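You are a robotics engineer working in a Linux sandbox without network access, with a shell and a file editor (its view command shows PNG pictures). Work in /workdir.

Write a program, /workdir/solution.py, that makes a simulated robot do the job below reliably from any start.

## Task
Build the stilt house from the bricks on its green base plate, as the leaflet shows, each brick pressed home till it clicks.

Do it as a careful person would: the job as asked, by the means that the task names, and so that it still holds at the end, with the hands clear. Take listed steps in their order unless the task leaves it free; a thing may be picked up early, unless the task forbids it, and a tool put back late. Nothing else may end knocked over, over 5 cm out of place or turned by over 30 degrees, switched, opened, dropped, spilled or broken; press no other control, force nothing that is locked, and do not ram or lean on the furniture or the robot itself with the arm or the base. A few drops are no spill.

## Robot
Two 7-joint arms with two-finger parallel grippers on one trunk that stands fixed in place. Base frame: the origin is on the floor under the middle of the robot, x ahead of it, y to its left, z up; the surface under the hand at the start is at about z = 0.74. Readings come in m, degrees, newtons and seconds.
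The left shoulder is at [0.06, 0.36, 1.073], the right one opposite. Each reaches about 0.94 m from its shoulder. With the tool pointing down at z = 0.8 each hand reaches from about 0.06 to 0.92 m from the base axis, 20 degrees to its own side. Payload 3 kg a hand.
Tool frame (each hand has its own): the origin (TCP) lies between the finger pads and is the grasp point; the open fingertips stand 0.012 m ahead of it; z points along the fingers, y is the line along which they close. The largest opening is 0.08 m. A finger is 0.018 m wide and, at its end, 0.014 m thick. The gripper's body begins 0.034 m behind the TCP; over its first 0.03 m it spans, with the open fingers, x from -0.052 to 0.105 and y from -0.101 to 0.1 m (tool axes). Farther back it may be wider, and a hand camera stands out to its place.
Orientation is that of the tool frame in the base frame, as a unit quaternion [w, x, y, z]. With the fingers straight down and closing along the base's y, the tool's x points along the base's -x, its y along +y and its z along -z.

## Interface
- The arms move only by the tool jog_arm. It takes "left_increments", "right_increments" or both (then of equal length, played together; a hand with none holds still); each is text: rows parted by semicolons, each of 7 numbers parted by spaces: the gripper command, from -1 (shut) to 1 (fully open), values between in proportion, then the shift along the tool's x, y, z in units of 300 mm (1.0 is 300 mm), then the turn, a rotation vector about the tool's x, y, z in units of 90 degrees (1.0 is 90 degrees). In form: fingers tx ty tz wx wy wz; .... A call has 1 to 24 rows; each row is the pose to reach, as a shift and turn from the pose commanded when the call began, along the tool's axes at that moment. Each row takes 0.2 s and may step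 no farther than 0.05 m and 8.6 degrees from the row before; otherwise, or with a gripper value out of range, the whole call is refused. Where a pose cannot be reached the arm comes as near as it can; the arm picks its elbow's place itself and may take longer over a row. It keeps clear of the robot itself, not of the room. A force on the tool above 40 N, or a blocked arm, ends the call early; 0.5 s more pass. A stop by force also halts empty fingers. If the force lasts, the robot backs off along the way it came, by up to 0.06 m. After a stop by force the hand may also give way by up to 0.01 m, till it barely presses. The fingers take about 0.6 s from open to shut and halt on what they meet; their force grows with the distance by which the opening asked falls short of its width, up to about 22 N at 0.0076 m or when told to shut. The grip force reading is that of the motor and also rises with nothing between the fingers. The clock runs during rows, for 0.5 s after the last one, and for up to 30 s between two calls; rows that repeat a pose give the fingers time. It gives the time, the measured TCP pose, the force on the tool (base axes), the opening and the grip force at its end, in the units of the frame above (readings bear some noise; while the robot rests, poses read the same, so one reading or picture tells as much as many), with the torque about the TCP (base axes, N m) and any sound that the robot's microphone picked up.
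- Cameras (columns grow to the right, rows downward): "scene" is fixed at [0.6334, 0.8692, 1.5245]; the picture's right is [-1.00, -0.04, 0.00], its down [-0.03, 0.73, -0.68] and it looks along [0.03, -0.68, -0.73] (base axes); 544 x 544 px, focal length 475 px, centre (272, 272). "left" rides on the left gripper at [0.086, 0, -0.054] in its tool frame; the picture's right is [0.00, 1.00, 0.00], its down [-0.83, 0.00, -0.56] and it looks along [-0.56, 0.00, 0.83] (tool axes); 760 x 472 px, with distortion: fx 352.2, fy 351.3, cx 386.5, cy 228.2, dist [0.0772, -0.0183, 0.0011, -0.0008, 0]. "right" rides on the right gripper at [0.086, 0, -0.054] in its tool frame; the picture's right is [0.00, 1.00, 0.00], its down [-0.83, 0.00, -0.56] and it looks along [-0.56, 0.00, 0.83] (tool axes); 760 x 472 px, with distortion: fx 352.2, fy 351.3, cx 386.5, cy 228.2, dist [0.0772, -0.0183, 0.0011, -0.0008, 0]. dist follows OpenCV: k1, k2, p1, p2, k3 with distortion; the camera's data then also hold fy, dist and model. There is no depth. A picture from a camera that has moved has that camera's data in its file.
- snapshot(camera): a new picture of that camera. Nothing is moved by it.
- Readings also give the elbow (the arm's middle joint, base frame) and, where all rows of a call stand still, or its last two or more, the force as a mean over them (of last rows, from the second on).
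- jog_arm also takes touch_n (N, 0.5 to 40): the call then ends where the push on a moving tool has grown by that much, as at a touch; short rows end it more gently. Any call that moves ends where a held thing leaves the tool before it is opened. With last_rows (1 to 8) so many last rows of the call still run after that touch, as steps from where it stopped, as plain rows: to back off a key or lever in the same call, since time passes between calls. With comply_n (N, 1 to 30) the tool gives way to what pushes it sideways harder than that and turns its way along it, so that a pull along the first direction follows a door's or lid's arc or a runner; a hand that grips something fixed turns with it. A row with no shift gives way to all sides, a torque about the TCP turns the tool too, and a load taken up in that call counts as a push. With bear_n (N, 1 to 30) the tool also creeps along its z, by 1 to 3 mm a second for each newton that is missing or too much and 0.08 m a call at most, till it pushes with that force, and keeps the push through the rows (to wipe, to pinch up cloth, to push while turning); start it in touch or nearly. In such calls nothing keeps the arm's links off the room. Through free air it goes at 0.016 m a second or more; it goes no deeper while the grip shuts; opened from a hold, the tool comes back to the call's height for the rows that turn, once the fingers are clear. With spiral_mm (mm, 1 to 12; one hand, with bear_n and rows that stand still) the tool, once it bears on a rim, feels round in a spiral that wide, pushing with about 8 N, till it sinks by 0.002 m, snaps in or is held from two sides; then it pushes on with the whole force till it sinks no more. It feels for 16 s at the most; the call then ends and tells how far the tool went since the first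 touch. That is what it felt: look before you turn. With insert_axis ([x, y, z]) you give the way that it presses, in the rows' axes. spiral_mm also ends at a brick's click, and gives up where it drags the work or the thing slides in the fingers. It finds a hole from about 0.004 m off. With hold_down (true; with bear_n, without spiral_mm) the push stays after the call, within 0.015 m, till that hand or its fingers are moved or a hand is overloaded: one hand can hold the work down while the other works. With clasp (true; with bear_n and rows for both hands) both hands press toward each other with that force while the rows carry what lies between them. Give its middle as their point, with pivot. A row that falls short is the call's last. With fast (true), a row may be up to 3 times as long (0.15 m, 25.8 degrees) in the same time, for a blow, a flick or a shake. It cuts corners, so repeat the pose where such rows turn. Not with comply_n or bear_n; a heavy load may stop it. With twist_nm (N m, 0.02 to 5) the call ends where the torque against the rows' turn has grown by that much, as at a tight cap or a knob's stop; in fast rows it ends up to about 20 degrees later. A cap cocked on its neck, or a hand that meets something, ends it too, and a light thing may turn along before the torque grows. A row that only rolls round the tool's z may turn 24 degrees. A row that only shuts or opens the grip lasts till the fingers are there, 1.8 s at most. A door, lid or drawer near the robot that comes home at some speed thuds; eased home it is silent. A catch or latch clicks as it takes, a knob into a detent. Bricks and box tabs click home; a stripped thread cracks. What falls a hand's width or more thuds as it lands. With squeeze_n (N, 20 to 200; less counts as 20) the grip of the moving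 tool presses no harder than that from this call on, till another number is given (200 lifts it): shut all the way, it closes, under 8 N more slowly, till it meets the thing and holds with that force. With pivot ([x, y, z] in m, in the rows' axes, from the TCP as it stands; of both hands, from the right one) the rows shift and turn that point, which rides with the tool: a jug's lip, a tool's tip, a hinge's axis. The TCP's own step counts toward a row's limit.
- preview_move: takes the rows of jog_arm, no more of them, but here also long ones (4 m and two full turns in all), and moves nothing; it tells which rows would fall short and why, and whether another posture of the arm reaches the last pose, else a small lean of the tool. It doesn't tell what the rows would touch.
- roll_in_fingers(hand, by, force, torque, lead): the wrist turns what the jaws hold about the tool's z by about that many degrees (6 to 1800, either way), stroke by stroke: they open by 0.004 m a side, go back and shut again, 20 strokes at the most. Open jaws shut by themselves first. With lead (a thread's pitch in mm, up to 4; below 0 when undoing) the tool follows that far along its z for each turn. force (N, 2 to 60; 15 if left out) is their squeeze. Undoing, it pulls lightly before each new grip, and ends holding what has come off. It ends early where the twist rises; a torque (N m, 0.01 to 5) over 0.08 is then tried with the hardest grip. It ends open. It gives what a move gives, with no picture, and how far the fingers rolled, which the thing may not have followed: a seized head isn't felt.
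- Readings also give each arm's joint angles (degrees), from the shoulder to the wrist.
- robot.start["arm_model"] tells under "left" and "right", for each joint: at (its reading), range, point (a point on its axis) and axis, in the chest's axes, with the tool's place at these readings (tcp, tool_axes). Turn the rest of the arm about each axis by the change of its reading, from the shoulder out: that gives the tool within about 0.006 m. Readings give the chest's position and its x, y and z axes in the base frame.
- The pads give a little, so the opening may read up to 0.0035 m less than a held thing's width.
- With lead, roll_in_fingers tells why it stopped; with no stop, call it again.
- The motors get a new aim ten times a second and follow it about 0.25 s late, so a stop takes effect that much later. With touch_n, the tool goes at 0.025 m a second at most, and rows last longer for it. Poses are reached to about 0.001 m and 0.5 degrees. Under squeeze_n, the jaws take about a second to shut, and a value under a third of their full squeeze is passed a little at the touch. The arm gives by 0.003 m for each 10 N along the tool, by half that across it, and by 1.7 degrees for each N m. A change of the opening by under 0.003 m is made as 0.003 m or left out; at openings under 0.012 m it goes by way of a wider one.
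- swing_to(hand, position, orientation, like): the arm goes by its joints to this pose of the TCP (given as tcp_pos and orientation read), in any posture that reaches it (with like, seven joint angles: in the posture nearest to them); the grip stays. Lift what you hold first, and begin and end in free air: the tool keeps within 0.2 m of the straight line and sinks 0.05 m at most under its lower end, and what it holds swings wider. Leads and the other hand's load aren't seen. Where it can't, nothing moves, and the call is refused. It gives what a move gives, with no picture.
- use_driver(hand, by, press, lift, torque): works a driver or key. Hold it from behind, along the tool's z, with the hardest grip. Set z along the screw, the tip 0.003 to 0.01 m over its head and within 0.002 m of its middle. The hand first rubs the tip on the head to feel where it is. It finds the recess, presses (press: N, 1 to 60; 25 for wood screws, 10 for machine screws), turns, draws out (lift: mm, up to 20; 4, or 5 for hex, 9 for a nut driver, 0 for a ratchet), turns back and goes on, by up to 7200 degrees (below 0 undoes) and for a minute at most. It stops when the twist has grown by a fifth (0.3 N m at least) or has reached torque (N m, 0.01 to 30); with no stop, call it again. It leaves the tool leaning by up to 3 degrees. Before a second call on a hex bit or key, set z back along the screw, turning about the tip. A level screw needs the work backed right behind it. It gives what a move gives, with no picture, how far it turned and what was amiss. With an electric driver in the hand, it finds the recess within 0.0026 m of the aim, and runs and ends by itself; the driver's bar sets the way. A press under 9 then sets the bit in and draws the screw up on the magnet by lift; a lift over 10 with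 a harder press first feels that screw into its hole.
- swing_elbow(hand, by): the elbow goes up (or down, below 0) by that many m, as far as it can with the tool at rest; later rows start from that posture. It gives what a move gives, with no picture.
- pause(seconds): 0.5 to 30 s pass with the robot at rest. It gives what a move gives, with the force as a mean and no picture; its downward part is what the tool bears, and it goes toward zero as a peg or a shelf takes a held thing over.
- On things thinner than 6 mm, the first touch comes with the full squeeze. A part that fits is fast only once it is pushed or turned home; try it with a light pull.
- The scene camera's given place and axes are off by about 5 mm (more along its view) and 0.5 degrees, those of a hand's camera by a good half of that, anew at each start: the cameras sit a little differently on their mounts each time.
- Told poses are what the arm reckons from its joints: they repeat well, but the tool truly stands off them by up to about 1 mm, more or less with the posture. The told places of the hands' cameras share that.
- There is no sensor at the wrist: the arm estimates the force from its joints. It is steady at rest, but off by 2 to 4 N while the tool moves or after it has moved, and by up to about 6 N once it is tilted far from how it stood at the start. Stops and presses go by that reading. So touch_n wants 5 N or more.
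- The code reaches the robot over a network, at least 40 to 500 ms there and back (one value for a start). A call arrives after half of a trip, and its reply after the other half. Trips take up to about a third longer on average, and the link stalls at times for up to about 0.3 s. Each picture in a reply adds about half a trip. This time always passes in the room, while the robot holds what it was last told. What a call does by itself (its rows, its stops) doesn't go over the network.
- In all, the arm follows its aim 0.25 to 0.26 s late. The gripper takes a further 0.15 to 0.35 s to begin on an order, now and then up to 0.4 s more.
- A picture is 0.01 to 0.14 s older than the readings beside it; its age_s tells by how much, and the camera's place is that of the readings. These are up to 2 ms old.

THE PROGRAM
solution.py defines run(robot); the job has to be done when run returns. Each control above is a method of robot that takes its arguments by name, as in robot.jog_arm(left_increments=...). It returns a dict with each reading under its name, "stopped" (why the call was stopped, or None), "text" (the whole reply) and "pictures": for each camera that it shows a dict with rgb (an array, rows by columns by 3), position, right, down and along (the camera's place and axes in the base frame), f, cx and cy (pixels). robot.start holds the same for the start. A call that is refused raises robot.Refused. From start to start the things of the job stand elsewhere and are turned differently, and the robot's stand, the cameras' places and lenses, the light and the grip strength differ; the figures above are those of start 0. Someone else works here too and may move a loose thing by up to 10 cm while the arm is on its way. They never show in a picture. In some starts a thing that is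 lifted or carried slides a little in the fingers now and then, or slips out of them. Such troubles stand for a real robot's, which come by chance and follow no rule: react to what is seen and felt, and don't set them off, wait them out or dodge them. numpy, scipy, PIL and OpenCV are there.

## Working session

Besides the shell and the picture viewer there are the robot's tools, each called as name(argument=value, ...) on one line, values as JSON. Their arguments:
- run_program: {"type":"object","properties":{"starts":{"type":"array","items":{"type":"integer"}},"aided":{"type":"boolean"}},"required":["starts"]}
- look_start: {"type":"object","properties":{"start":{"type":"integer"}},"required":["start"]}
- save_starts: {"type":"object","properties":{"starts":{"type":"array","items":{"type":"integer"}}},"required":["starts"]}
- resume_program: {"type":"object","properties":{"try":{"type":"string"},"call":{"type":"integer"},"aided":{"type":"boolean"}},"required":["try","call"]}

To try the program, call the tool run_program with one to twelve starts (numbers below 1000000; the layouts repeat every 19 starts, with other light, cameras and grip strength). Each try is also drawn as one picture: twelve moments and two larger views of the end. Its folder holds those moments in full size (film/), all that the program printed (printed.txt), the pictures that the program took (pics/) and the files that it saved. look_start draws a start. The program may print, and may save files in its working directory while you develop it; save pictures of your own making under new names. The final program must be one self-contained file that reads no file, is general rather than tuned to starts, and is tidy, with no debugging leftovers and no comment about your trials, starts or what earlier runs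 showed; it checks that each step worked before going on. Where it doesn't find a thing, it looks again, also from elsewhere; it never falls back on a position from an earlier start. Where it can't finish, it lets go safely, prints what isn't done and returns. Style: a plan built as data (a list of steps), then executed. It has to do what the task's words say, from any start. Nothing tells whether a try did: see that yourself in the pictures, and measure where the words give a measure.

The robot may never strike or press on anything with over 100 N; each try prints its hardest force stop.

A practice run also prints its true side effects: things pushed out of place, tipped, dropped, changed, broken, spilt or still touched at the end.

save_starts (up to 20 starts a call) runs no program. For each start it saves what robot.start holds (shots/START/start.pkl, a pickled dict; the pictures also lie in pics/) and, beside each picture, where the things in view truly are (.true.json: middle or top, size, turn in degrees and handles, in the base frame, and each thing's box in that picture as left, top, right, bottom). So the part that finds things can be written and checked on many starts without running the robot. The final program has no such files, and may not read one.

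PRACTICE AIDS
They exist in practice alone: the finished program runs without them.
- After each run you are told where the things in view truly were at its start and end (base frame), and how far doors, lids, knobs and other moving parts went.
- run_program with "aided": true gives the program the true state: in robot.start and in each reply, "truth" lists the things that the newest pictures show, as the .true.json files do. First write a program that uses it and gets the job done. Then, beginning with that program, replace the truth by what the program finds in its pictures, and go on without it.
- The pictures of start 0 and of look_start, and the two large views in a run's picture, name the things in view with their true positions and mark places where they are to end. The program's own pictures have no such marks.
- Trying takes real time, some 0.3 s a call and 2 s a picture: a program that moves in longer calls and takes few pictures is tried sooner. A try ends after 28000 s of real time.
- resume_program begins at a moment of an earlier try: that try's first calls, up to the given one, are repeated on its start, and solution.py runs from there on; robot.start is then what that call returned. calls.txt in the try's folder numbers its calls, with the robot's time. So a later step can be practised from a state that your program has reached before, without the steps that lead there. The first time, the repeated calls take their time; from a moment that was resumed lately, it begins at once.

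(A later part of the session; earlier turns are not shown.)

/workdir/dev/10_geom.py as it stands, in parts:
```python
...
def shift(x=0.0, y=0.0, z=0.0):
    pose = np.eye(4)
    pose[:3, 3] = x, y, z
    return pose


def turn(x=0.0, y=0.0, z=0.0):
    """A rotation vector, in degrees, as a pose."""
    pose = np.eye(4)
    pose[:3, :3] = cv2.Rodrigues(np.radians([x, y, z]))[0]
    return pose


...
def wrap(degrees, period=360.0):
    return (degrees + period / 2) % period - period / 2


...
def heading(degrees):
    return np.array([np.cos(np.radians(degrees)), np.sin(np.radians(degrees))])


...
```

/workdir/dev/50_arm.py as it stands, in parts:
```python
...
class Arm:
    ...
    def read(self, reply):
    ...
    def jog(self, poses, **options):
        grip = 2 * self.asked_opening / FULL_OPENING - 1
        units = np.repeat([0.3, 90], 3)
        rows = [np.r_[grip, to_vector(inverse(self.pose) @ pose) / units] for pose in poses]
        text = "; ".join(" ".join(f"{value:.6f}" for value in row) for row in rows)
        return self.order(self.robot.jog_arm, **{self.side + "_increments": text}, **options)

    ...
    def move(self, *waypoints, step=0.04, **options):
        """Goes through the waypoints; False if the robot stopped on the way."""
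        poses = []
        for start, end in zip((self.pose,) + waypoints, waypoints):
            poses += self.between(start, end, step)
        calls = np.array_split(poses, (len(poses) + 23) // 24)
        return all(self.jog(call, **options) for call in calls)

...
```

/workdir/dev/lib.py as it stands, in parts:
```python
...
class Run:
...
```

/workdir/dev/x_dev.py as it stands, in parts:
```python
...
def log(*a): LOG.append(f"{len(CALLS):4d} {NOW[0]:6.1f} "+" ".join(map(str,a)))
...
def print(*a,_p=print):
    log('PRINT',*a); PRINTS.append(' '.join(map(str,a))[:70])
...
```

View /workdir/tmp/m.png

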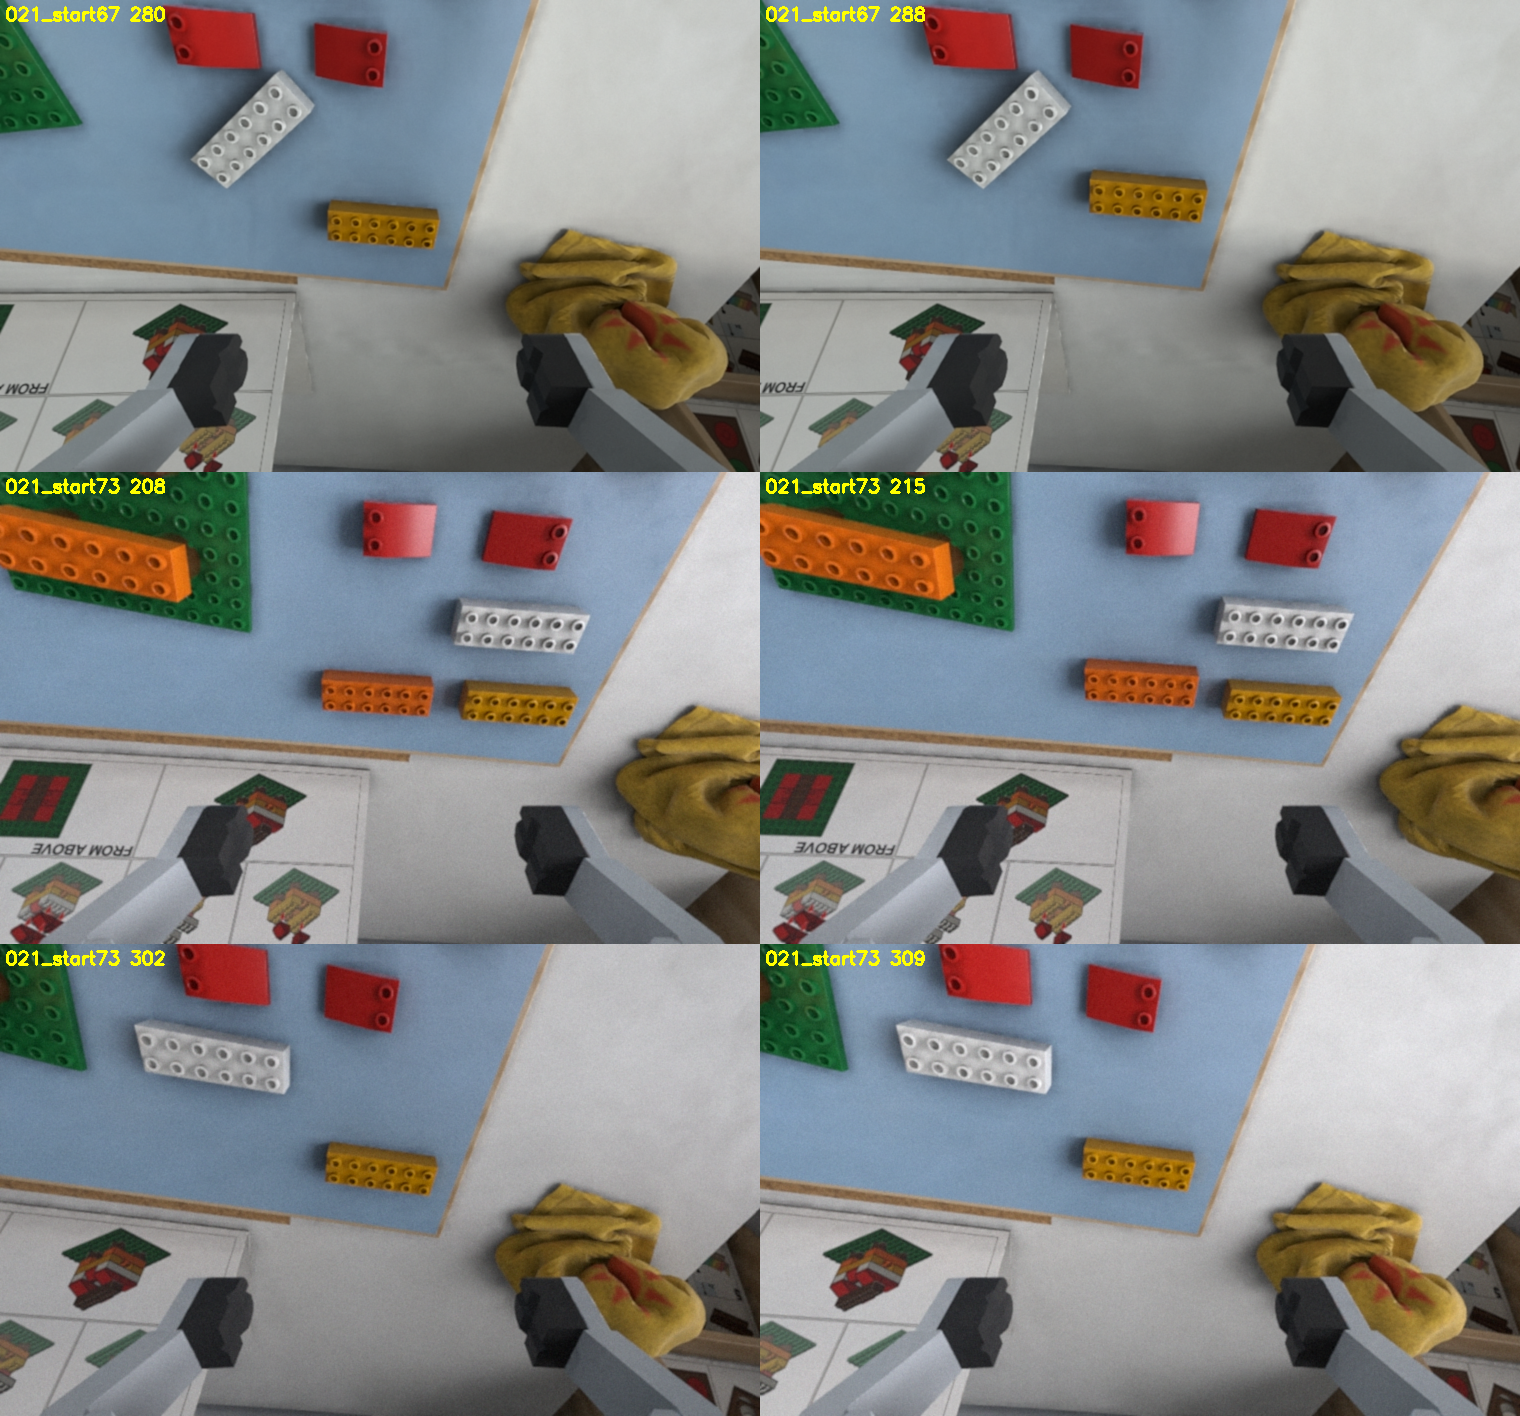

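```bash
cd /workdir && grep -n "def summit" -A12 dev/*.py | head -30; cat > tmp/q2.py <<'E'
import glob,re,sys
for f in sorted(glob.glob('runs/01[6-9]*/log.txt')+glob.glob('runs/02*/log.txt')):
    L=open(f).read().split('\n')
    for i,l in enumerate(L):
        if 'MOVE drag' in l and ' grb' not in l and 'grp' not in l:
            st=[]
            for m in L[i+1:i+14]:
                if 'MOVE' in m: break
                if '!' in m: st.append(re.sub(r'stopped in row|\(left hand\):|\(right hand\):|the force on the tool passed its limit|\(the readings.*?\)','',m.split('!')[1]).split('[')[0].strip())
            print(f.split('/')[1],l.split('wrist')[0][:4],l.split('MOVE drag')[1].split('wrist')[0],l.split('slack')[1],st[1:])
E
python3 tmp/q2.py | cut -c1-200
```

```text
dev/20_parts.py:159:def summit(part, pose):
dev/20_parts.py-160-    """The middle of what stands highest of a part."""
dev/20_parts.py-161-    points = apply(pose, np.r_[part.corners, part.studs])
dev/20_parts.py-162-    return points[points[:, 2] > points[:, 2].max() - 0.002].mean(0)
dev/20_parts.py-163-
dev/20_parts.py-164-
dev/20_parts.py-165-PLATE = Part("green base plate", "green", 10, 10, height=PLATE_HEIGHT)
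dev/20_parts.py-166-STILT = Part("brown round brick", "brown", 2, form="round")
dev/20_parts.py-167-ORANGE = Part("orange two-by-six brick", "orange", 6)
dev/20_parts.py-168-YELLOW = Part("yellow two-by-six brick", "yellow", 6)
dev/20_parts.py-169-WHITE = Part("white two-by-six brick", "white", 6)
dev/20_parts.py-170-RIDGE = Part("brown two-by-six brick", "brown", 6)
dev/20_parts.py-171-SHORT_SLOPE = Part("red two-by-two sloped brick", "red", 2, form="slope")
016_start16  189  left orb12 (0.8650,0.1212,0.7481 y77.4 l0.1) -> (0.7975,0.1212,0.7481 y77.4 l0.1) tilt 25   [30, 93] []
016_start16  262  left yeb12 (0.8941,0.2435,0.7477 y76.8 l0.0) -> (0.8266,0.2435,0.7477 y76.8 l0.0) tilt 25   [27, 93] []
016_start16  384  left whb12 (0.7925,0.1324,0.7490 y76.9 l0.2) -> (0.7963,0.1179,0.7490 y76.9 l0.2) tilt 15   [76, 68] []
016_start18  483  left res3 (0.7876,0.0347,0.7519 y-80.3 l0.1) -> (0.7551,0.0160,0.7519 y-80.3 l0.1) tilt 45   [57, 74] []
016_start20  234  left orb12 (0.8763,0.0989,0.7498 y78.1 l0.1) -> (0.7966,0.1203,0.7498 y78.1 l0.1) tilt 35   [32, 112] []
016_start20  322  left yeb12 (0.9037,0.2216,0.7497 y77.9 l0.1) -> (0.8212,0.2216,0.7497 y77.9 l0.1) tilt 35   [34, 113] []
016_start20  563  left res3 (0.8448,0.0420,0.7491 y-12.6 l0.0) -> (0.7758,0.1109,0.7491 y-12.6 l0.0) tilt 45   [37, 118] ['18   at 108 N']
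016_start21  203  left whb12 (0.8385,0.2123,0.7527 y78.8 l0.1) -> (0.8385,0.0323,0.7527 y78.8 l0.1) tilt 25   [77, 25] []
016_start21  225  left orb12 (0.8931,0.1387,0.7520 y79.1 l0.0) -> (0.7956,0.1387,0.7520 y79.1 l0.0) tilt 35   [28, 118] []
016_start21  294  left yeb12 (0.9191,0.2619,0.7517 y78.5 l0.0) -> (0.8152,0.2019,0.7517 y78.5 l0.0) tilt 35   [25, 115] ['2   at 40 N']
016_start21  308  left yeb12 (0.8806,0.2314,0.7517 y79.1 l0.1) -> (0.8157,0.1939,0.7517 y79.1 l0.1) tilt 25   [40, 95] []
016_start25  193  left orb12 (0.8730,0.1230,0.7560 y77.7 l0.2) -> (0.8147,0.1813,0.7560 y77.7 l0.2) tilt 25   [25, 95] []
016_start25  281  left yeb12 (0.9006,0.2457,0.7556 y77.2 l0.1) -> (0.8282,0.2651,0.7556 y77.2 l0.1) tilt 25   [23, 96] []
016_start29  214  left orb12 (0.8810,0.1397,0.7568 y81.1 l0.1) -> (0.8085,0.1591,0.7568 y81.1 l0.1) tilt 25   [22, 95] []
016_start29  297  left yeb12 (0.9015,0.2642,0.7577 y80.8 l0.1) -> (0.8166,0.1793,0.7577 y80.8 l0.1) tilt 25   [25, 93] []
016_start31  192  left orb12 (0.8762,0.1663,0.7462 y82.7 l0.1) -> (0.8087,0.1663,0.7462 y82.7 l0.1) tilt 25   [30, 94] []
016_start31  265  left yeb12 (0.8945,0.2904,0.7458 y81.8 l0.1) -> (0.8270,0.2904,0.7458 y81.8 l0.1) tilt 25   [32, 98] []
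018_start21  196  left whb12 (0.8383,0.2123,0.7524 y78.8 l0.1) -> (0.7858,0.3032,0.7524 y78.8 l0.1) tilt 15   [52, 115] []
018_start21  209  left orb12 (0.8952,0.1390,0.7520 y79.1 l0.1) -> (0.7937,0.1118,0.7520 y79.1 l0.1) tilt 35   [26, 112] []
018_start21  297  left yeb12 (0.9193,0.2619,0.7525 y78.5 l0.0) -> (0.8218,0.2619,0.7525 y78.5 l0.0) tilt 35   [25, 119] []
018_start38  492  left res3 (0.7721,0.0464,0.7532 y-79.8 l0.0) -> (0.7561,0.0305,0.7532 y-79.8 l0.0) tilt 15   [29, 36] []
018_start39  192  left orb12 (0.8765,0.1008,0.7560 y78.2 l0.2) -> (0.7790,-0.0681,0.7560 y78.2 l0.2) tilt 35   [34, 50] []
018_start39  317  left yeb12 (0.9037,0.2233,0.7555 y77.7 l0.1) -> (0.8212,0.2233,0.7555 y77.7 l0.1) tilt 35   [36, 115] []
018_start40  238  left whb12 (0.8408,0.2127,0.7530 y79.1 l0.2) -> (0.7177,0.2457,0.7530 y79.1 l0.2) tilt 15   [49, 175] []
018_start40  252  left orb12 (0.8952,0.1377,0.7513 y78.6 l0.0) -> (0.7977,0.1377,0.7513 y78.6 l0.0) tilt 35   [26, 116] []
018_start40  321  left yeb12 (0.9207,0.2618,0.7516 y78.6 l0.1) -> (0.8232,0.2618,0.7516 y78.6 l0.1) tilt 35   [24, 117] []
018_start40  609  left res3 (0.7320,0.3296,0.7508 y-99.8 l0.2) -> (0.7214,0.3190,0.7508 y-99.8 l0.2) tilt 15   [167, 177] []
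018_start41  186  left orb12 (0.8509,0.2971,0.7441 y89.6 l0.1) -> (0.8292,0.2912,0.7441 y89.6 l0.1) tilt 15   [49, 70] []
018_start41  260  left yeb12 (0.8537,0.4226,0.7438 y88.9 l0.1) -> (0.8320,0.4284,0.7438 y88.9 l0.1) tilt 15   [46, 67] []
018_start44  199  left orb12 (0.8723,0.1228,0.7485 y78.0 l0.2) -> (0.8139,0.1811,0.7485 y78.0 l0.2) tilt 25   [24, 94] []
018_start44  289  left yeb12 (0.9007,0.2451,0.7477 y77.6 l0.1) -> (0.8283,0.2645,0.7477 y77.6 l0.1) tilt 25   [21, 94] []
018_start48  205  left orb12 (0.8811,0.1404,0.7521 y81.2 l0.2) -> (0.7869,0.1152,0.7521 y81.2 l0.2) tilt 25   [20, 101] []
018_start48  285  left yeb12 (0.9020,0.2643,0.7515 y80.8 l0.1) -> (0.8078,0.2895,0.7515 y80.8 l0.1) tilt 25   [23, 117] []
018_start54  198  left orb12 (0.8658,0.1216,0.7448 y77.5 l0.2) -> (0.8073,0.1553,0.7448 y77.5 l0.2) tilt 25   [29, 93] []
018_start54  284  left yeb12 (0.8946,0.2426,0.7451 y76.7 l0.2) -> (0.8222,0.2232,0.7451 y76.7 l0.2) tilt 25   [26, 93] []
018_start54  421  left whb12 (0.7898,0.1196,0.7451 y76.3 l0.2) -> (0.8004,0.1302,0.7451 y76.3 l0.2) tilt 15   [74, 67] []
020_start57  491  left res3 (0.7722,0.0455,0.7569 y-79.9 l0.0) -> (0.7563,0.0296,0.7569 y-79.9 l0.0) tilt 15   [29, 36] []
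020_start58  225  left orb12 (0.8764,0.0979,0.7424 y78.3 l0.1) -> (0.7985,0.1429,0.7424 y78.3 l0.1) tilt 35   [30, 115] []
020_start58  318  left yeb12 (0.9038,0.2220,0.7409 y78.0 l0.1) -> (0.7998,0.1620,0.7409 y78.0 l0.1) tilt 35   [32, 118] []
020_start59  248  left whb12 (0.8402,0.2121,0.7607 y78.7 l0.1) -> (0.7243,0.2431,0.7607 y78.7 l0.1) tilt 15   [51, 169] []
020_start59  262  left orb12 (0.8935,0.1386,0.7604 y78.9 l0.0) -> (0.8035,0.1386,0.7604 y78.9 l0.0) tilt 35   [29, 113] []
020_start59  330  left yeb12 (0.9195,0.2615,0.7597 y78.4 l0.1) -> (0.8181,0.2343,0.7597 y78.4 l0.1) tilt 35   [26, 120] []
020_start65  583  left brb12 (0.6814,0.0186,0.7587 y145.9 l0.2) -> (0.6589,-0.0204,0.7587 y145.9 l0.2) tilt 15   [118, 115] []
021_start60  212  left orb12 (0.8519,0.2957,0.7559 y89.5 l0.1) -> (0.8259,0.2807,0.7559 y89.5 l0.1) tilt 15   [50, 74] []
021_start60  288  left yeb12 (0.8540,0.4210,0.7560 y89.0 l0.1) -> (0.8323,0.4268,0.7560 y89.0 l0.1) tilt 15   [48, 69] []
021_start63  198  left orb12 (0.8718,0.1238,0.7501 y78.3 l0.1) -> (0.8135,0.1821,0.7501 y78.3 l0.1) tilt 25   [25, 95] []
021_start63  290  left yeb12 (0.9000,0.2458,0.7490 y77.6 l0.1) -> (0.8276,0.2653,0.7490 y77.6 l0.1) tilt 25   [22, 95] []
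021_start63  413  left whb12 (0.6892,0.2169,0.7508 y75.7 l0.1) -> (0.6853,0.2024,0.7508 y75.7 l0.1) tilt 15   [196, 196] []
021_start67  198  left orb12 (0.8818,0.1411,0.7472 y81.4 l0.2) -> (0.7876,0.1158,0.7472 y81.4 l0.2) tilt 35   [38, 117] []
021_start67  277  left yeb12 (0.9023,0.2647,0.7468 y80.8 l0.2) -> (0.8226,0.2861,0.7468 y80.8 l0.2) tilt 25   [22, 102] ['3   at 61 N']
021_start67  288  left yeb12 (0.8726,0.2728,0.7469 y81.0 l0.1) -> (0.8291,0.2844,0.7469 y81.0 l0.1) tilt 15   [26, 70] []
021_start69  202  left orb12 (0.8763,0.1652,0.7584 y82.3 l0.1) -> (0.8088,0.1652,0.7584 y82.3 l0.1) tilt 25   [32, 97] []
021_start69  277  left yeb12 (0.8939,0.2899,0.7596 y81.8 l0.2) -> (0.8287,0.2725,0.7596 y81.8 l0.2) tilt 25   [35, 97] []
021_start73  205  left orb12 (0.8654,0.1218,0.7455 y77.4 l0.2) -> (0.7979,0.1218,0.7455 y77.4 l0.2) tilt 25   [29, 92] ['6   at 40 N']
021_start73  215  left orb12 (0.8556,0.1236,0.7459 y77.1 l0.1) -> (0.7759,0.1023,0.7459 y77.1 l0.1) tilt 15   [13, 81] []
021_start73  283  left whb12 (0.8174,0.2393,0.7472 y76.8 l0.2) -> (0.7883,0.1306,0.7472 y76.8 l0.2) tilt 15   [76, 79] []
021_start73  299  left yeb12 (0.8947,0.2439,0.7451 y77.0 l0.1) -> (0.8272,0.2439,0.7451 y77.0 l0.1) tilt 25   [26, 92] ['5   at 40 N']
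021_start73  319  left yeb12 (0.8904,0.2398,0.7445 y77.2 l0.1) -> (0.8229,0.2398,0.7445 y77.2 l0.1) tilt 25   [30, 95] ['6   at 40 N']
021_start73  332  left yeb12 (0.8570,0.2387,0.7455 y77.6 l0.1) -> (0.8195,0.2387,0.7455 y77.6 l0.1) tilt 15   [37, 73] []
021_start73  473  left whb12 (0.7888,0.1334,0.7472 y77.2 l0.1) -> (0.7994,0.1228,0.7472 y77.2 l0.1) tilt 15   [79, 66] []
021_start75  490  left res3 (0.7876,0.0343,0.7455 y-80.5 l0.1) -> (0.7552,0.0155,0.7455 y-80.5 l0.1) tilt 45   [56, 72] []
021_start78  215  left whb12 (0.8408,0.2132,0.7434 y78.8 l0.3) -> (0.8292,0.2567,0.7434 y78.8 l0.3) tilt 15   [48, 66] []
021_start78  226  left orb12 (0.8948,0.1380,0.7418 y79.1 l0.1) -> (0.7973,0.1380,0.7418 y79.1 l0.1) tilt 35   [24, 114] []
021_start78  320  left res3 (0.7838,0.2537,0.7411 y-101.4 l0.1) -> (0.7463,0.3187,0.7411 y-101.4 l0.1) tilt 15   [108, 150] []
021_start78  353  left res3 (0.7737,0.2742,0.7427 y-111.9 l0.4) -> (0.6783,0.1788,0.7427 y-111.9 l0.4) tilt 15   [116, 193] []
021_start78  378  left yeb12 (0.9198,0.2622,0.7429 y78.7 l0.2) -> (0.8223,0.2622,0.7429 y78.7 l0.2) tilt 35   [22, 116] []
021_start88  183  left orb12 (0.8770,0.1656,0.7568 y82.3 l0.1) -> (0.8095,0.1656,0.7568 y82.3 l0.1) tilt 25   [32, 96] []
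021_start88  263  left yeb12 (0.8945,0.2908,0.7566 y81.8 l0.1) -> (0.8293,0.2734,0.7566 y81.8 l0.1) tilt 25   [34, 96] []
```

```bash
cd /workdir && cat dev/build.sh dev/x_resume.py dev/mkresume.py; cp -r dev dev_bak4; cat > tmp/e1.py <<'E'

def run(robot):
    arm=Arm(robot,'left'); arm.asked_opening=0
    p0=arm.pose
    def rep(tag): print(tag,((arm.pose-p0)[:3,3]*1000).round(1),arm.force,arm.opening,(arm.reply['stopped'] or '')[30:85])
    rep('start')
    robot.snapshot(camera='left')
    arm.jog([shift(z=-0.001)@arm.pose]); rep('down')
    z=arm.pose[2,3]
    for i in range(8):
        arm.jog([shift(-0.003)@arm.pose],touch_n=14); rep(i)
        robot.snapshot(camera='left')
E
dev/build.sh tmp/e1.py
```

```text
#!/bin/bash
# usage: build.sh extra-files...
cd /workdir; cat dev/[1-8][0-9]_*.py "$@" > solution.py; python3 -m py_compile solution.py
# ---- development: go on from a state of an earlier run
import base64
def resume(self):
    start,st=pickle.loads(zlib.decompress(base64.b64decode(BLOB))); S=self.scene
    K={p.name:p for p in BRICKS+[PLATE]}
    def un(t):
        T=Thing(K[t[0]],t[1]); T.parts=[(K[n],x) for n,x in t[2]]; return T
    S.house=un(st['house']); S.loose=[un(t) for t in st['loose']]; S.ground=st['ground']; S.frame=st['frame']; S.set_area(st['corners'])
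    for a in self.arms: a.correction=st['corr'][a.side]; a.asked_opening=a.opening
    a=self.arms[st['side']=='right']
    if st['load']: a.load=un(st['load']); a.asked_opening=0
    self.recover(a)
Builder.prepare=resume
_co=Builder.carry_out
Builder.carry_out=lambda s,step: PLAN.index(step)<len(s.scene.house.parts)-1 or (PLAN.index(step)<LAST and _co(s,step))
_pi=Proxy.__init__
def pinit(s,robot):
    _pi(s,robot); st=pickle.loads(zlib.decompress(base64.b64decode(BLOB)))[0]; s.start={**robot.start,**st}
Proxy.__init__=pinit
# mkresume.py RUN STATECALL MORE : build a solution that recovers from the state at that look
exec(open('/workdir/dev/lib.py').read())
import zlib,base64,subprocess
R=Run(sys.argv[1]); st=dict(R.state(int(sys.argv[2]))); st['corr']={s:[x for x in R.states if x['side']==s][-1]['correction'] for s in ('left','right')}
for l in open(R.dir+'/log.txt'):
    m=re.search(r'calibrated (\w+) \[(.*?)\]',l)
    if m: v=np.array(m[2].split(),float); st['corr'][m[1]]=from_vector(np.r_[v[:3]/1000,v[3:]])
start={k:R.start[k] for k in ('arm_model','left_joint angles','right_joint angles')}
open('tmp/p.py','w').write(f"BLOB={base64.b64encode(zlib.compress(pickle.dumps((start,st))))!r}\nLAST={len(st['house'][2])-1+int(sys.argv[3])}\n")
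subprocess.run('dev/build.sh dev/x_dev.py tmp/p.py dev/x_resume.py',shell=True); print(st['call'],st['load'] and st['load'][0],len(st['loose']))
```

resume_program(try="021_start73", call=304, aided=true)

```text
start 73: the program ran to its end; ended at 574 s after 18 calls; force stops 1, the hardest at 40 N; side effects: stilt house is still touched; picture: runs/022_start73/film.png
truly, at the start (base frame, m): green base plate middle [0.744, -0.049, 0.752], turned -103.0 degrees; brown round brick middle [0.6, -0.368, 0.759], turned 73.0 degrees; brown round brick middle [0.845, 0.294, 0.759], turned -107.0 degrees; brown round brick middle [0.777, 0.306, 0.759], turned -105.0 degrees; brown round brick middle [0.672, -0.338, 0.759], turned -103.0 degrees; orange two-by-six brick middle [0.865, 0.121, 0.759], turned 77.0 degrees; orange two-by-six brick middle [0.626, -0.27, 0.759], turned -106.0 degrees; yellow two-by-six brick middle [0.894, 0.243, 0.759], turned -103.0 degrees; yellow two-by-six brick middle [0.545, -0.318, 0.759], turned 77.0 degrees; red two-by-two sloped brick middle [0.694, -0.275, 0.759], turned 72.0 degrees; red two-by-two sloped brick middle [0.648, -0.179, 0.759], turned -105.0 degrees; white two-by-six brick middle [0.814, 0.196, 0.759], turned -103.0 degrees; white two-by-six brick middle [0.685, 0.217, 0.759], turned -105.0 degrees; red two-by-three sloped brick middle [0.757, 0.24, 0.759], turned -103.0 degrees; red two-by-three sloped brick middle [0.737, 0.156, 0.759], turned 78.0 degrees; red two-by-three sloped brick middle [0.708, 0.316, 0.759], turned -101.0 degrees
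truly, at the end (base frame, m): green base plate middle [0.694, -0.02, 0.752], turned -110.0 degrees; brown round brick middle [0.675, 0.021, 0.765], turned 71.0 degrees; brown round brick middle [0.654, -0.039, 0.765], turned -20.0 degrees; brown round brick middle [0.714, -0.061, 0.765], turned -110.0 degrees; orange two-by-six brick middle [0.664, -0.009, 0.784], turned 71.0 degrees; orange two-by-six brick middle [0.725, -0.031, 0.784], turned -110.0 degrees; yellow two-by-six brick middle [0.872, 0.242, 0.759], turned -103.0 degrees; yellow two-by-six brick middle [0.705, 0.01, 0.804], turned 160.0 degrees; red two-by-two sloped brick middle [0.694, -0.275, 0.759], turned 72.0 degrees; white two-by-six brick middle [0.79, 0.133, 0.759], turned -103.0 degrees; white two-by-six brick middle [0.685, 0.217, 0.759], turned -105.0 degrees; red two-by-three sloped brick middle [0.757, 0.24, 0.759], turned -103.0 degrees; red two-by-three sloped brick middle [0.737, 0.156, 0.759], turned 78.0 degrees; red two-by-three sloped brick middle [0.708, 0.316, 0.759], turned -101.0 degrees; red two-by-three sloped brick middle [0.711, -0.202, 0.759], turned -101.0 degrees; brown two-by-six brick middle [0.574, -0.192, 0.759], turned 75.0 degrees
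start [0. 0. 0.] [1.7 1.  1.6] 0.0 the force on the tool changed by as much as was asked; 
down [-0.5  0.4 -0.5] [1.6 1.7 2.4] 0.0 
0 [-4.2 -0.1 -0.5] [1.8 1.4 3.2] 0.0 
1 [-6.8  0.7 -0.6] [1.5 1.4 3.5] 0.0 
2 [-9.2  0.4 -0.5] [1.5 1.  3.7] 0.0 
3 [-12.4  -0.2  -0.7] [0.9 0.8 4.6] 0.0 
4 [-16.1   0.6  -0.4] [ 0.9 -0.2  3.9] 0.0 
5 [-18.4   0.4  -0.5] [1.3 0.4 3.9] 0.0 
6 [-21.5   0.4  -0.6] [1.  0.6 2.9] 0.0 
7 [-24.6   0.2  -0.6] [1.2 0.9 2.4] 0.0
```

```bash
cd /workdir && ls runs/022_start73/pics; python3 - <<'E'
import cv2,glob,numpy as np
fs=sorted(glob.glob('runs/022_start73/pics/*left*.png')+glob.glob('runs/022_start73/pics/*left*.jpg'))
ims=[cv2.imread(f)[130:400,180:600] for f in fs][-9:]
cv2.imwrite('tmp/m.png',np.vstack([np.hstack(ims[i:i+3]) for i in (0,3,6)]))
E
```

```text
350_left.json
350_left.png
353_left.json
353_left.png
355_left.json
355_left.png
357_left.json
357_left.png
359_left.json
359_left.png
361_left.json
361_left.png
363_left.json
363_left.png
365_left.json
365_left.png
367_left.json
367_left.png
```

View /workdir/tmp/m.png

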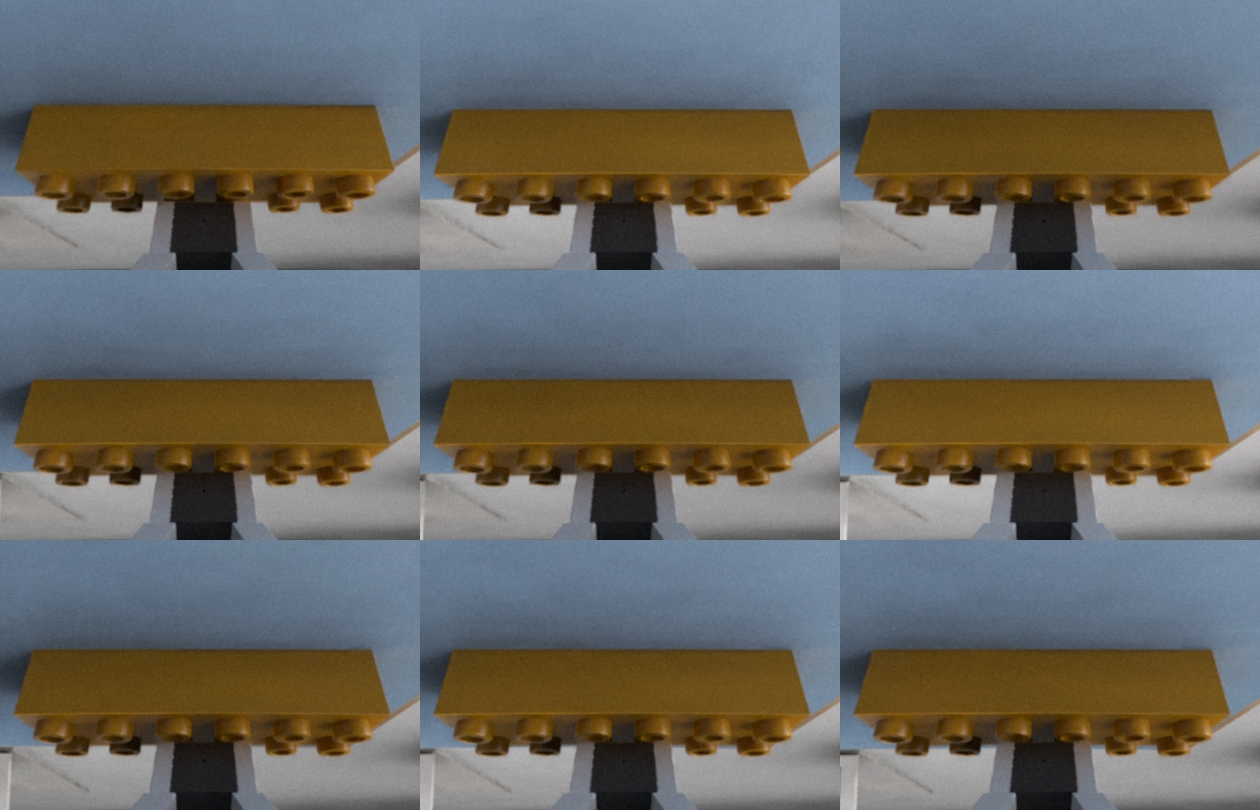

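```bash
cd /workdir && cat > tmp/e1.py <<'E'

def run(robot):
    arm=Arm(robot,'left'); arm.asked_opening=0
    p0=arm.pose; R0=p0.copy(); rng=np.random.default_rng(0)
    def brick():
        T=[t for t in robot.snapshot(camera='left')['truth'] if 'yellow' in t['name'] and t['middle'][0]>0.76]
        return np.array(T[0]['middle']),T[0]
    arm.move(shift(z=0.02)@arm.pose)
    b0,t=brick(); print(t); k=[k for k in t if 'turn' in k][0]; y0=t[k]
    def drag(way,step,off,b,t):
        tool=shift(*b[:2])@turn(z=wrap(t[k]-y0))@shift(*-b0[:2])@shift(*off*heading(-13)+np.r_[rng.normal(0,.0007,2),0])@p0
        arm.move(shift(z=0.02)@tool,shift(z=0.008)@tool)
        push=arm.force[2]+6
        if arm.move(shift(z=-0.008)@tool,step=0.002,touch_n=6): print('missed')
        out=[]
        for _ in range(2):
            start=shift(z=np.clip((arm.force[2]-push)/6000,-0.001,0.003))@arm.pose
            ok=arm.move(start,shift(*way/2)@start,step=step,touch_n=14)
            out.append((float(arm.force[2]),(arm.reply['stopped'] or '')[50:78]))
            if not ok: break
        arm.move(shift(z=0.02)@arm.pose)
        b2,t2=brick()
        return b2,t2,out
    b=b0
    for rep in range(6):
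      for step,off in ((.005,0),(.002,0),(.005,.008)):
        b2,t,out=drag(np.array([-0.04,0]),step,off,b,t)
        print(step,off,((b2-b)*1000).round(),t[k],out)
        b,t,out=drag((b0-b2)[:2],.003,0,b2,t)
        if any(o[1] for o in out): print('   back',out)
E
dev/build.sh tmp/e1.py
```

```text
(no output)
```

resume_program(try="021_start73", call=304, aided=true)

```text
start 73: the program crashed; ended at 564 s after 2 calls; force stops 0; side effects: none; picture: runs/023_start73/film.png
truly, at the start (base frame, m): green base plate middle [0.744, -0.049, 0.752], turned -103.0 degrees; brown round brick middle [0.6, -0.368, 0.759], turned 73.0 degrees; brown round brick middle [0.845, 0.294, 0.759], turned -107.0 degrees; brown round brick middle [0.777, 0.306, 0.759], turned -105.0 degrees; brown round brick middle [0.672, -0.338, 0.759], turned -103.0 degrees; orange two-by-six brick middle [0.865, 0.121, 0.759], turned 77.0 degrees; orange two-by-six brick middle [0.626, -0.27, 0.759], turned -106.0 degrees; yellow two-by-six brick middle [0.894, 0.243, 0.759], turned -103.0 degrees; yellow two-by-six brick middle [0.545, -0.318, 0.759], turned 77.0 degrees; red two-by-two sloped brick middle [0.694, -0.275, 0.759], turned 72.0 degrees; red two-by-two sloped brick middle [0.648, -0.179, 0.759], turned -105.0 degrees; white two-by-six brick middle [0.814, 0.196, 0.759], turned -103.0 degrees; white two-by-six brick middle [0.685, 0.217, 0.759], turned -105.0 degrees; red two-by-three sloped brick middle [0.757, 0.24, 0.759], turned -103.0 degrees; red two-by-three sloped brick middle [0.737, 0.156, 0.759], turned 78.0 degrees; red two-by-three sloped brick middle [0.708, 0.316, 0.759], turned -101.0 degrees
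truly, at the end (base frame, m): green base plate middle [0.694, -0.02, 0.752], turned -110.0 degrees; brown round brick middle [0.675, 0.021, 0.765], turned 71.0 degrees; brown round brick middle [0.654, -0.039, 0.765], turned -20.0 degrees; brown round brick middle [0.714, -0.061, 0.765], turned -110.0 degrees; orange two-by-six brick middle [0.664, -0.009, 0.784], turned 71.0 degrees; orange two-by-six brick middle [0.725, -0.031, 0.784], turned -110.0 degrees; yellow two-by-six brick middle [0.896, 0.243, 0.759], turned -103.0 degrees; yellow two-by-six brick middle [0.705, 0.01, 0.804], turned 160.0 degrees; red two-by-two sloped brick middle [0.694, -0.275, 0.759], turned 72.0 degrees; red two-by-two sloped brick middle [0.648, -0.179, 0.759], turned -105.0 degrees; white two-by-six brick middle [0.79, 0.133, 0.759], turned -103.0 degrees; white two-by-six brick middle [0.685, 0.217, 0.759], turned -105.0 degrees; red two-by-three sloped brick middle [0.757, 0.24, 0.759], turned -103.0 degrees; red two-by-three sloped brick middle [0.737, 0.156, 0.759], turned 78.0 degrees; red two-by-three sloped brick middle [0.708, 0.316, 0.759], turned -101.0 degrees; red two-by-three sloped brick middle [0.711, -0.202, 0.759], turned -101.0 degrees
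Traceback (most recent call last):
  File "solution.py", line 1748, in run
    b0,t=brick(); print(t); k=[k for k in t if 'turn' in k][0]; y0=t[k]
         ~~~~~^^
  File "solution.py", line 1745, in brick
    T=[t for t in robot.snapshot(camera='left')['truth'] if 'yellow' in t['name'] and t['middle'][0]>0.76]
                                                                                      ~^^^^^^^^^^
KeyError: 'middle'
```

```bash
cd /workdir && python3 -c "
import json,glob
f=glob.glob('shots/0/**/*left*.true.json',recursive=True)[0]
d=json.load(open(f)); print(type(d)); print((d if isinstance(d,list) else list(d.values())[0])[1])"
```

```text
<class 'dict'>Traceback (most recent call last):
  File "<string>", line 4, in <module>
    d=json.load(open(f)); print(type(d)); print((d if isinstance(d,list) else list(d.values())[0])[1])
                                                ~~~~~~~~~~~~~~~~~~~~~~~~~~~~~~~~~~~~~~~~~~~~~~~~~~^^^
TypeError: 'float' object is not subscriptable
```

```bash
cd /workdir && python3 -c "
import json,glob
f=glob.glob('shots/0/**/*left*.true.json',recursive=True)[0]
print(json.dumps(json.load(open(f)))[:900])"
```

```text
{"time_s": 0.0, "things": [{"name": "green base plate", "centre": [0.747, 0.201, 0.756], "size": [0.16, 0.16, 0.011], "yaw": -82.0, "tilt": 0, "foot_top_z": [0.751, 0.761], "box": [163, 177, 357, 313]}, {"name": "brown round brick", "centre": [0.729, -0.148, 0.763], "size": [0.032, 0.032, 0.023], "yaw": 95.0, "tilt": 0, "foot_top_z": [0.751, 0.774]}, {"name": "brown round brick", "centre": [0.715, 0.557, 0.763], "size": [0.032, 0.032, 0.023], "yaw": -85.0, "tilt": 0, "foot_top_z": [0.751, 0.774], "box": [589, 213, 635, 249]}, {"name": "brown round brick", "centre": [0.647, 0.543, 0.763], "size": [0.032, 0.032, 0.023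], "yaw": -84.0, "tilt": 0, "foot_top_z": [0.751, 0.774], "box": [598, 150, 650, 191]}, {"name": "brown round brick", "centre": [0.785, -0.094, 0.763], "size": [0.032, 0.032, 0.023], "yaw": -81.0, "tilt": 0, "foot_top_z": [0.751, 0.774], "box": [-25, 269, 26, 304]}, {"name": "
```

```bash
cd /workdir && sed -i "s/'middle'/'centre'/g; s/k=\[k for k in t if 'turn' in k\]\[0\]/k='yaw'/; s/print(t); //" tmp/e1.py && dev/build.sh tmp/e1.py
```

```text
(no output)
```

resume_program(try="021_start73", call=304, aided=true)

```text
start 73: the program crashed; ended at 564 s after 2 calls; force stops 0; side effects: none; picture: runs/024_start73/film.png
truly, at the start (base frame, m): green base plate middle [0.744, -0.049, 0.752], turned -103.0 degrees; brown round brick middle [0.6, -0.368, 0.759], turned 73.0 degrees; brown round brick middle [0.845, 0.294, 0.759], turned -107.0 degrees; brown round brick middle [0.777, 0.306, 0.759], turned -105.0 degrees; brown round brick middle [0.672, -0.338, 0.759], turned -103.0 degrees; orange two-by-six brick middle [0.865, 0.121, 0.759], turned 77.0 degrees; orange two-by-six brick middle [0.626, -0.27, 0.759], turned -106.0 degrees; yellow two-by-six brick middle [0.894, 0.243, 0.759], turned -103.0 degrees; yellow two-by-six brick middle [0.545, -0.318, 0.759], turned 77.0 degrees; red two-by-two sloped brick middle [0.694, -0.275, 0.759], turned 72.0 degrees; red two-by-two sloped brick middle [0.648, -0.179, 0.759], turned -105.0 degrees; white two-by-six brick middle [0.814, 0.196, 0.759], turned -103.0 degrees; white two-by-six brick middle [0.685, 0.217, 0.759], turned -105.0 degrees; red two-by-three sloped brick middle [0.757, 0.24, 0.759], turned -103.0 degrees; red two-by-three sloped brick middle [0.737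, 0.156, 0.759], turned 78.0 degrees; red two-by-three sloped brick middle [0.708, 0.316, 0.759], turned -101.0 degrees
truly, at the end (base frame, m): green base plate middle [0.694, -0.02, 0.752], turned -110.0 degrees; brown round brick middle [0.675, 0.021, 0.765], turned 71.0 degrees; brown round brick middle [0.654, -0.039, 0.765], turned -20.0 degrees; brown round brick middle [0.714, -0.061, 0.765], turned -110.0 degrees; orange two-by-six brick middle [0.664, -0.009, 0.784], turned 71.0 degrees; orange two-by-six brick middle [0.725, -0.031, 0.784], turned -110.0 degrees; yellow two-by-six brick middle [0.896, 0.243, 0.759], turned -103.0 degrees; yellow two-by-six brick middle [0.705, 0.01, 0.804], turned 160.0 degrees; red two-by-two sloped brick middle [0.694, -0.275, 0.759], turned 72.0 degrees; red two-by-two sloped brick middle [0.648, -0.179, 0.759], turned -105.0 degrees; white two-by-six brick middle [0.79, 0.133, 0.759], turned -103.0 degrees; white two-by-six brick middle [0.685, 0.217, 0.759], turned -105.0 degrees; red two-by-three sloped brick middle [0.757, 0.24, 0.759], turned -103.0 degrees; red two-by-three sloped brick middle [0.737, 0.156, 0.759], turned 78.0 degrees; red two-by-three sloped brick middle [0.708, 0.316, 0.759], turned -101.0 degrees; red two-by-three sloped brick middle [0.711, -0.202, 0.759], turned -101.0 degrees
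Traceback (most recent call last):
  File "solution.py", line 1766, in run
    b2,t,out=drag(np.array([-0.04,0]),step,off,b,t)
             ~~~~^^^^^^^^^^^^^^^^^^^^^^^^^^^^^^^^^^
  File "solution.py", line 1750, in drag
    tool=shift(*b[:2])@turn(z=wrap(t[k]-y0))@shift(*-b0[:2])@shift(*off*heading(-13)+np.r_[rng.normal(0,.0007,2),0])@p0
                                                                    ~~~~~~~~~~~~~~~~^~~~~~~~~~~~~~~~~~~~~~~~~~~~~~~
ValueError: operands could not be broadcast together with shapes (2,) (3,)
```

```bash
cd /workdir && sed -i "s/np.r_\[rng.normal(0,.0007,2),0\]/rng.normal(0,.0007,2)/; s/wrap(t\[k\]-y0)/wrap(t[k]-y0,180)/" tmp/e1.py && dev/build.sh tmp/e1.py; cat dev/10_geom.py
```

```text
"""Builds the stilt house of the leaflet on its green base plate.

The hand cameras find the plate and the bricks by colour and fit their edges
and stud holes.  Each brick is lined up with the house in one picture that
shows both, set on the studs and pressed till it clicks.
"""
import functools
import itertools
import re
from collections import namedtuple

import cv2
import numpy as np
from scipy.ndimage import maximum_filter1d
from scipy.optimize import least_squares
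from scipy.spatial import ConvexHull, cKDTree
from scipy.spatial.transform import Rotation


# ---------------------------------------------------------------- poses (4 x 4)

UP = np.array([0.0, 0.0, 1.0])


def shift(x=0.0, y=0.0, z=0.0):
    pose = np.eye(4)
    pose[:3, 3] = x, y, z
    return pose


def turn(x=0.0, y=0.0, z=0.0):
    """A rotation vector, in degrees, as a pose."""
    pose = np.eye(4)
    pose[:3, :3] = cv2.Rodrigues(np.radians([x, y, z]))[0]
    return pose


def from_vector(vector):
    return shift(*vector[:3]) @ turn(*vector[3:])


def to_vector(pose):
    return np.r_[pose[:3, 3], Rotation.from_matrix(pose[:3, :3]).as_rotvec(degrees=True)]


def inverse(pose):
    return np.linalg.inv(pose)


def apply(pose, points):
    return np.asarray(points) @ pose[:3, :3].T + pose[:3, 3]


def wrap(degrees, period=360.0):
    return (degrees + period / 2) % period - period / 2


def bearing(vector):
    return np.degrees(np.arctan2(vector[1], vector[0]))


def heading(degrees):
    return np.array([np.cos(np.radians(degrees)), np.sin(np.radians(degrees))])


def yaw_of(pose):
    return bearing(pose[:2, 0])


def lean_of(pose):
    return np.degrees(np.arccos(np.clip(pose[2, 2], -1, 1)))


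def level(x, y, z, yaw):
    return shift(x, y, z) @ turn(z=yaw)


def levelled(pose, z):
    return level(*pose[:2, 3], z, yaw_of(pose))


def gap(a, b):
    """The horizontal distance between two poses."""
    return np.linalg.norm(a[:2, 3] - b[:2, 3])


def box(*axes):
    return np.array(list(itertools.product(*axes)), float)


def lattice(xs, ys, zs, spacing):
    """Points that fill a box."""
    return box(*[np.linspace(a, b, int(np.ceil(abs(b - a) / spacing)) + 1) for a, b in (xs, ys, zs)])
```

resume_program(try="021_start73", call=304, aided=true)

```text
start 73: the program ran to its end; ended at 903 s after 218 calls; force stops 0; side effects: none; picture: runs/025_start73/film.png
truly, at the start (base frame, m): green base plate middle [0.744, -0.049, 0.752], turned -103.0 degrees; brown round brick middle [0.6, -0.368, 0.759], turned 73.0 degrees; brown round brick middle [0.845, 0.294, 0.759], turned -107.0 degrees; brown round brick middle [0.777, 0.306, 0.759], turned -105.0 degrees; brown round brick middle [0.672, -0.338, 0.759], turned -103.0 degrees; orange two-by-six brick middle [0.865, 0.121, 0.759], turned 77.0 degrees; orange two-by-six brick middle [0.626, -0.27, 0.759], turned -106.0 degrees; yellow two-by-six brick middle [0.894, 0.243, 0.759], turned -103.0 degrees; yellow two-by-six brick middle [0.545, -0.318, 0.759], turned 77.0 degrees; red two-by-two sloped brick middle [0.694, -0.275, 0.759], turned 72.0 degrees; red two-by-two sloped brick middle [0.648, -0.179, 0.759], turned -105.0 degrees; white two-by-six brick middle [0.814, 0.196, 0.759], turned -103.0 degrees; white two-by-six brick middle [0.685, 0.217, 0.759], turned -105.0 degrees; red two-by-three sloped brick middle [0.757, 0.24, 0.759], turned -103.0 degrees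; red two-by-three sloped brick middle [0.737, 0.156, 0.759], turned 78.0 degrees; red two-by-three sloped brick middle [0.708, 0.316, 0.759], turned -101.0 degrees
truly, at the end (base frame, m): green base plate middle [0.694, -0.02, 0.752], turned -110.0 degrees; brown round brick middle [0.675, 0.021, 0.765], turned 71.0 degrees; brown round brick middle [0.654, -0.039, 0.765], turned -20.0 degrees; brown round brick middle [0.714, -0.061, 0.765], turned -110.0 degrees; orange two-by-six brick middle [0.664, -0.009, 0.784], turned 70.0 degrees; orange two-by-six brick middle [0.725, -0.031, 0.784], turned -110.0 degrees; yellow two-by-six brick middle [0.896, 0.243, 0.759], turned -96.0 degrees; yellow two-by-six brick middle [0.705, 0.01, 0.804], turned 160.0 degrees; red two-by-two sloped brick middle [0.694, -0.275, 0.759], turned 72.0 degrees; red two-by-two sloped brick middle [0.648, -0.179, 0.759], turned -105.0 degrees; white two-by-six brick middle [0.79, 0.133, 0.759], turned -103.0 degrees; white two-by-six brick middle [0.685, 0.217, 0.759], turned -105.0 degrees; red two-by-three sloped brick middle [0.757, 0.24, 0.759], turned -103.0 degrees; red two-by-three sloped brick middle [0.737, 0.156, 0.759], turned 78.0 degrees; red two-by-three sloped brick middle [0.708, 0.316, 0.759], turned -101.0 degrees; red two-by-three sloped brick middle [0.712, -0.202, 0.759], turned -101.0 degrees
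0.005 0 [-37.   2.   0.] -103.0 [(1.4, ''), (2.1, '')]
0.002 0 [-40.  -1.   0.] -103.0 [(2.5, ''), (3.5, '')]
0.005 0.008 [-41.   0.   0.] -103.0 [(2.8, ''), (3.0, '')]
0.005 0 [-41.   0.   0.] -103.0 [(3.7, ''), (2.9, '')]
0.002 0 [-41.   1.   0.] -102.0 [(3.0, ''), (4.8, '')]
0.005 0.008 [-39.   0.   0.] -102.0 [(2.0, ''), (3.2, '')]
0.005 0 [-39.   0.   0.] -101.0 [(1.5, ''), (2.9, '')]
0.002 0 [-40.  -1.   0.] -101.0 [(2.9, ''), (2.0, '')]
0.005 0.008 [-41.   0.   0.] -101.0 [(1.9, ''), (3.0, '')]
0.005 0 [-40.   1.   0.] -100.0 [(2.3, ''), (2.4, '')]
0.002 0 [-40.  -1.   0.] -99.0 [(2.8, ''), (2.4, '')]
0.005 0.008 [-41.   0.   0.] -101.0 [(3.0, ''), (3.8, '')]
0.005 0 [-39.   0.   0.] -100.0 [(1.3, ''), (2.6, '')]
0.002 0 [-40.  -1.   0.] -99.0 [(0.9, ''), (3.6, '')]
0.005 0.008 [-41.   1.   0.] -99.0 [(2.0, ''), (3.8, '')]
0.005 0 [-40.   0.   0.] -98.0 [(1.6, ''), (2.8, '')]
0.002 0 [-40.  -1.   0.] -96.0 [(3.7, ''), (3.0, '')]
0.005 0.008 [-40.   0.   0.] -96.0 [(1.8, ''), (2.8, '')]
```

```bash
cd /workdir && cat > tmp/q3.py <<'E'
exec(open('/workdir/dev/lib.py').read())
R=Run('021_start73')
n,kw,r=R.calls[304]
open('tmp/e1.py','w').write(f'''
def run(robot):
    r=robot.jog_arm(**{kw!r})
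    print(r['text'][:900])
    robot.snapshot(camera='left')
''')
print(r['text'])
E
OMP_NUM_THREADS=1 python3 tmp/q3.py; dev/build.sh tmp/e1.py
```

```text
time_s: 563.8
left_tcp_pos: [0.8856, 0.2424, 0.7852]
left_orientation: [0.219, 0.112, 0.969, -0.026]
left_force: [1.2, 2.5, 4.3]
left_wrist_torque: [-0.31, 0.21, 0.03]
left_opening: 0.0095
left_finger_force: 0.1
left_joint angles: [5.1, 66.3, 4.2, 64.9, -1.7, 23.6, -5.8]
left_elbow: [0.381, 0.3251, 1.1249]
right_tcp_pos: [0.5682, -0.5892, 1.0019]
right_orientation: [0.001, -0.499, 0.866, -0.001]
right_force: [0.7, -1.7, 0.5]
right_wrist_torque: [0.25, -0.21, -0.07]
right_opening: 0.0457
right_finger_force: 0.0
right_joint angles: [-7.8, 6.2, -16.8, 121.8, 2.3, 52.0, -85.8]
right_elbow: [0.168, -0.3991, 1.3789]
left joints allow a turn about the tool's z of: [230.0, -150.0]
chest position: [-0.0001, 0.0002, 1.0731]
chest axes: [[1.0, -0.0001, 0.0001], [0.0001, 1.0, -0.0001], [-0.0001, 0.0001, 1.0]]
stops so far: 2, the hardest at 40 N
stopped in row 5 (left hand): the force on the tool passed its limit at 40 N (the readings are from after the stop); the commanded pose is now the measured one
```

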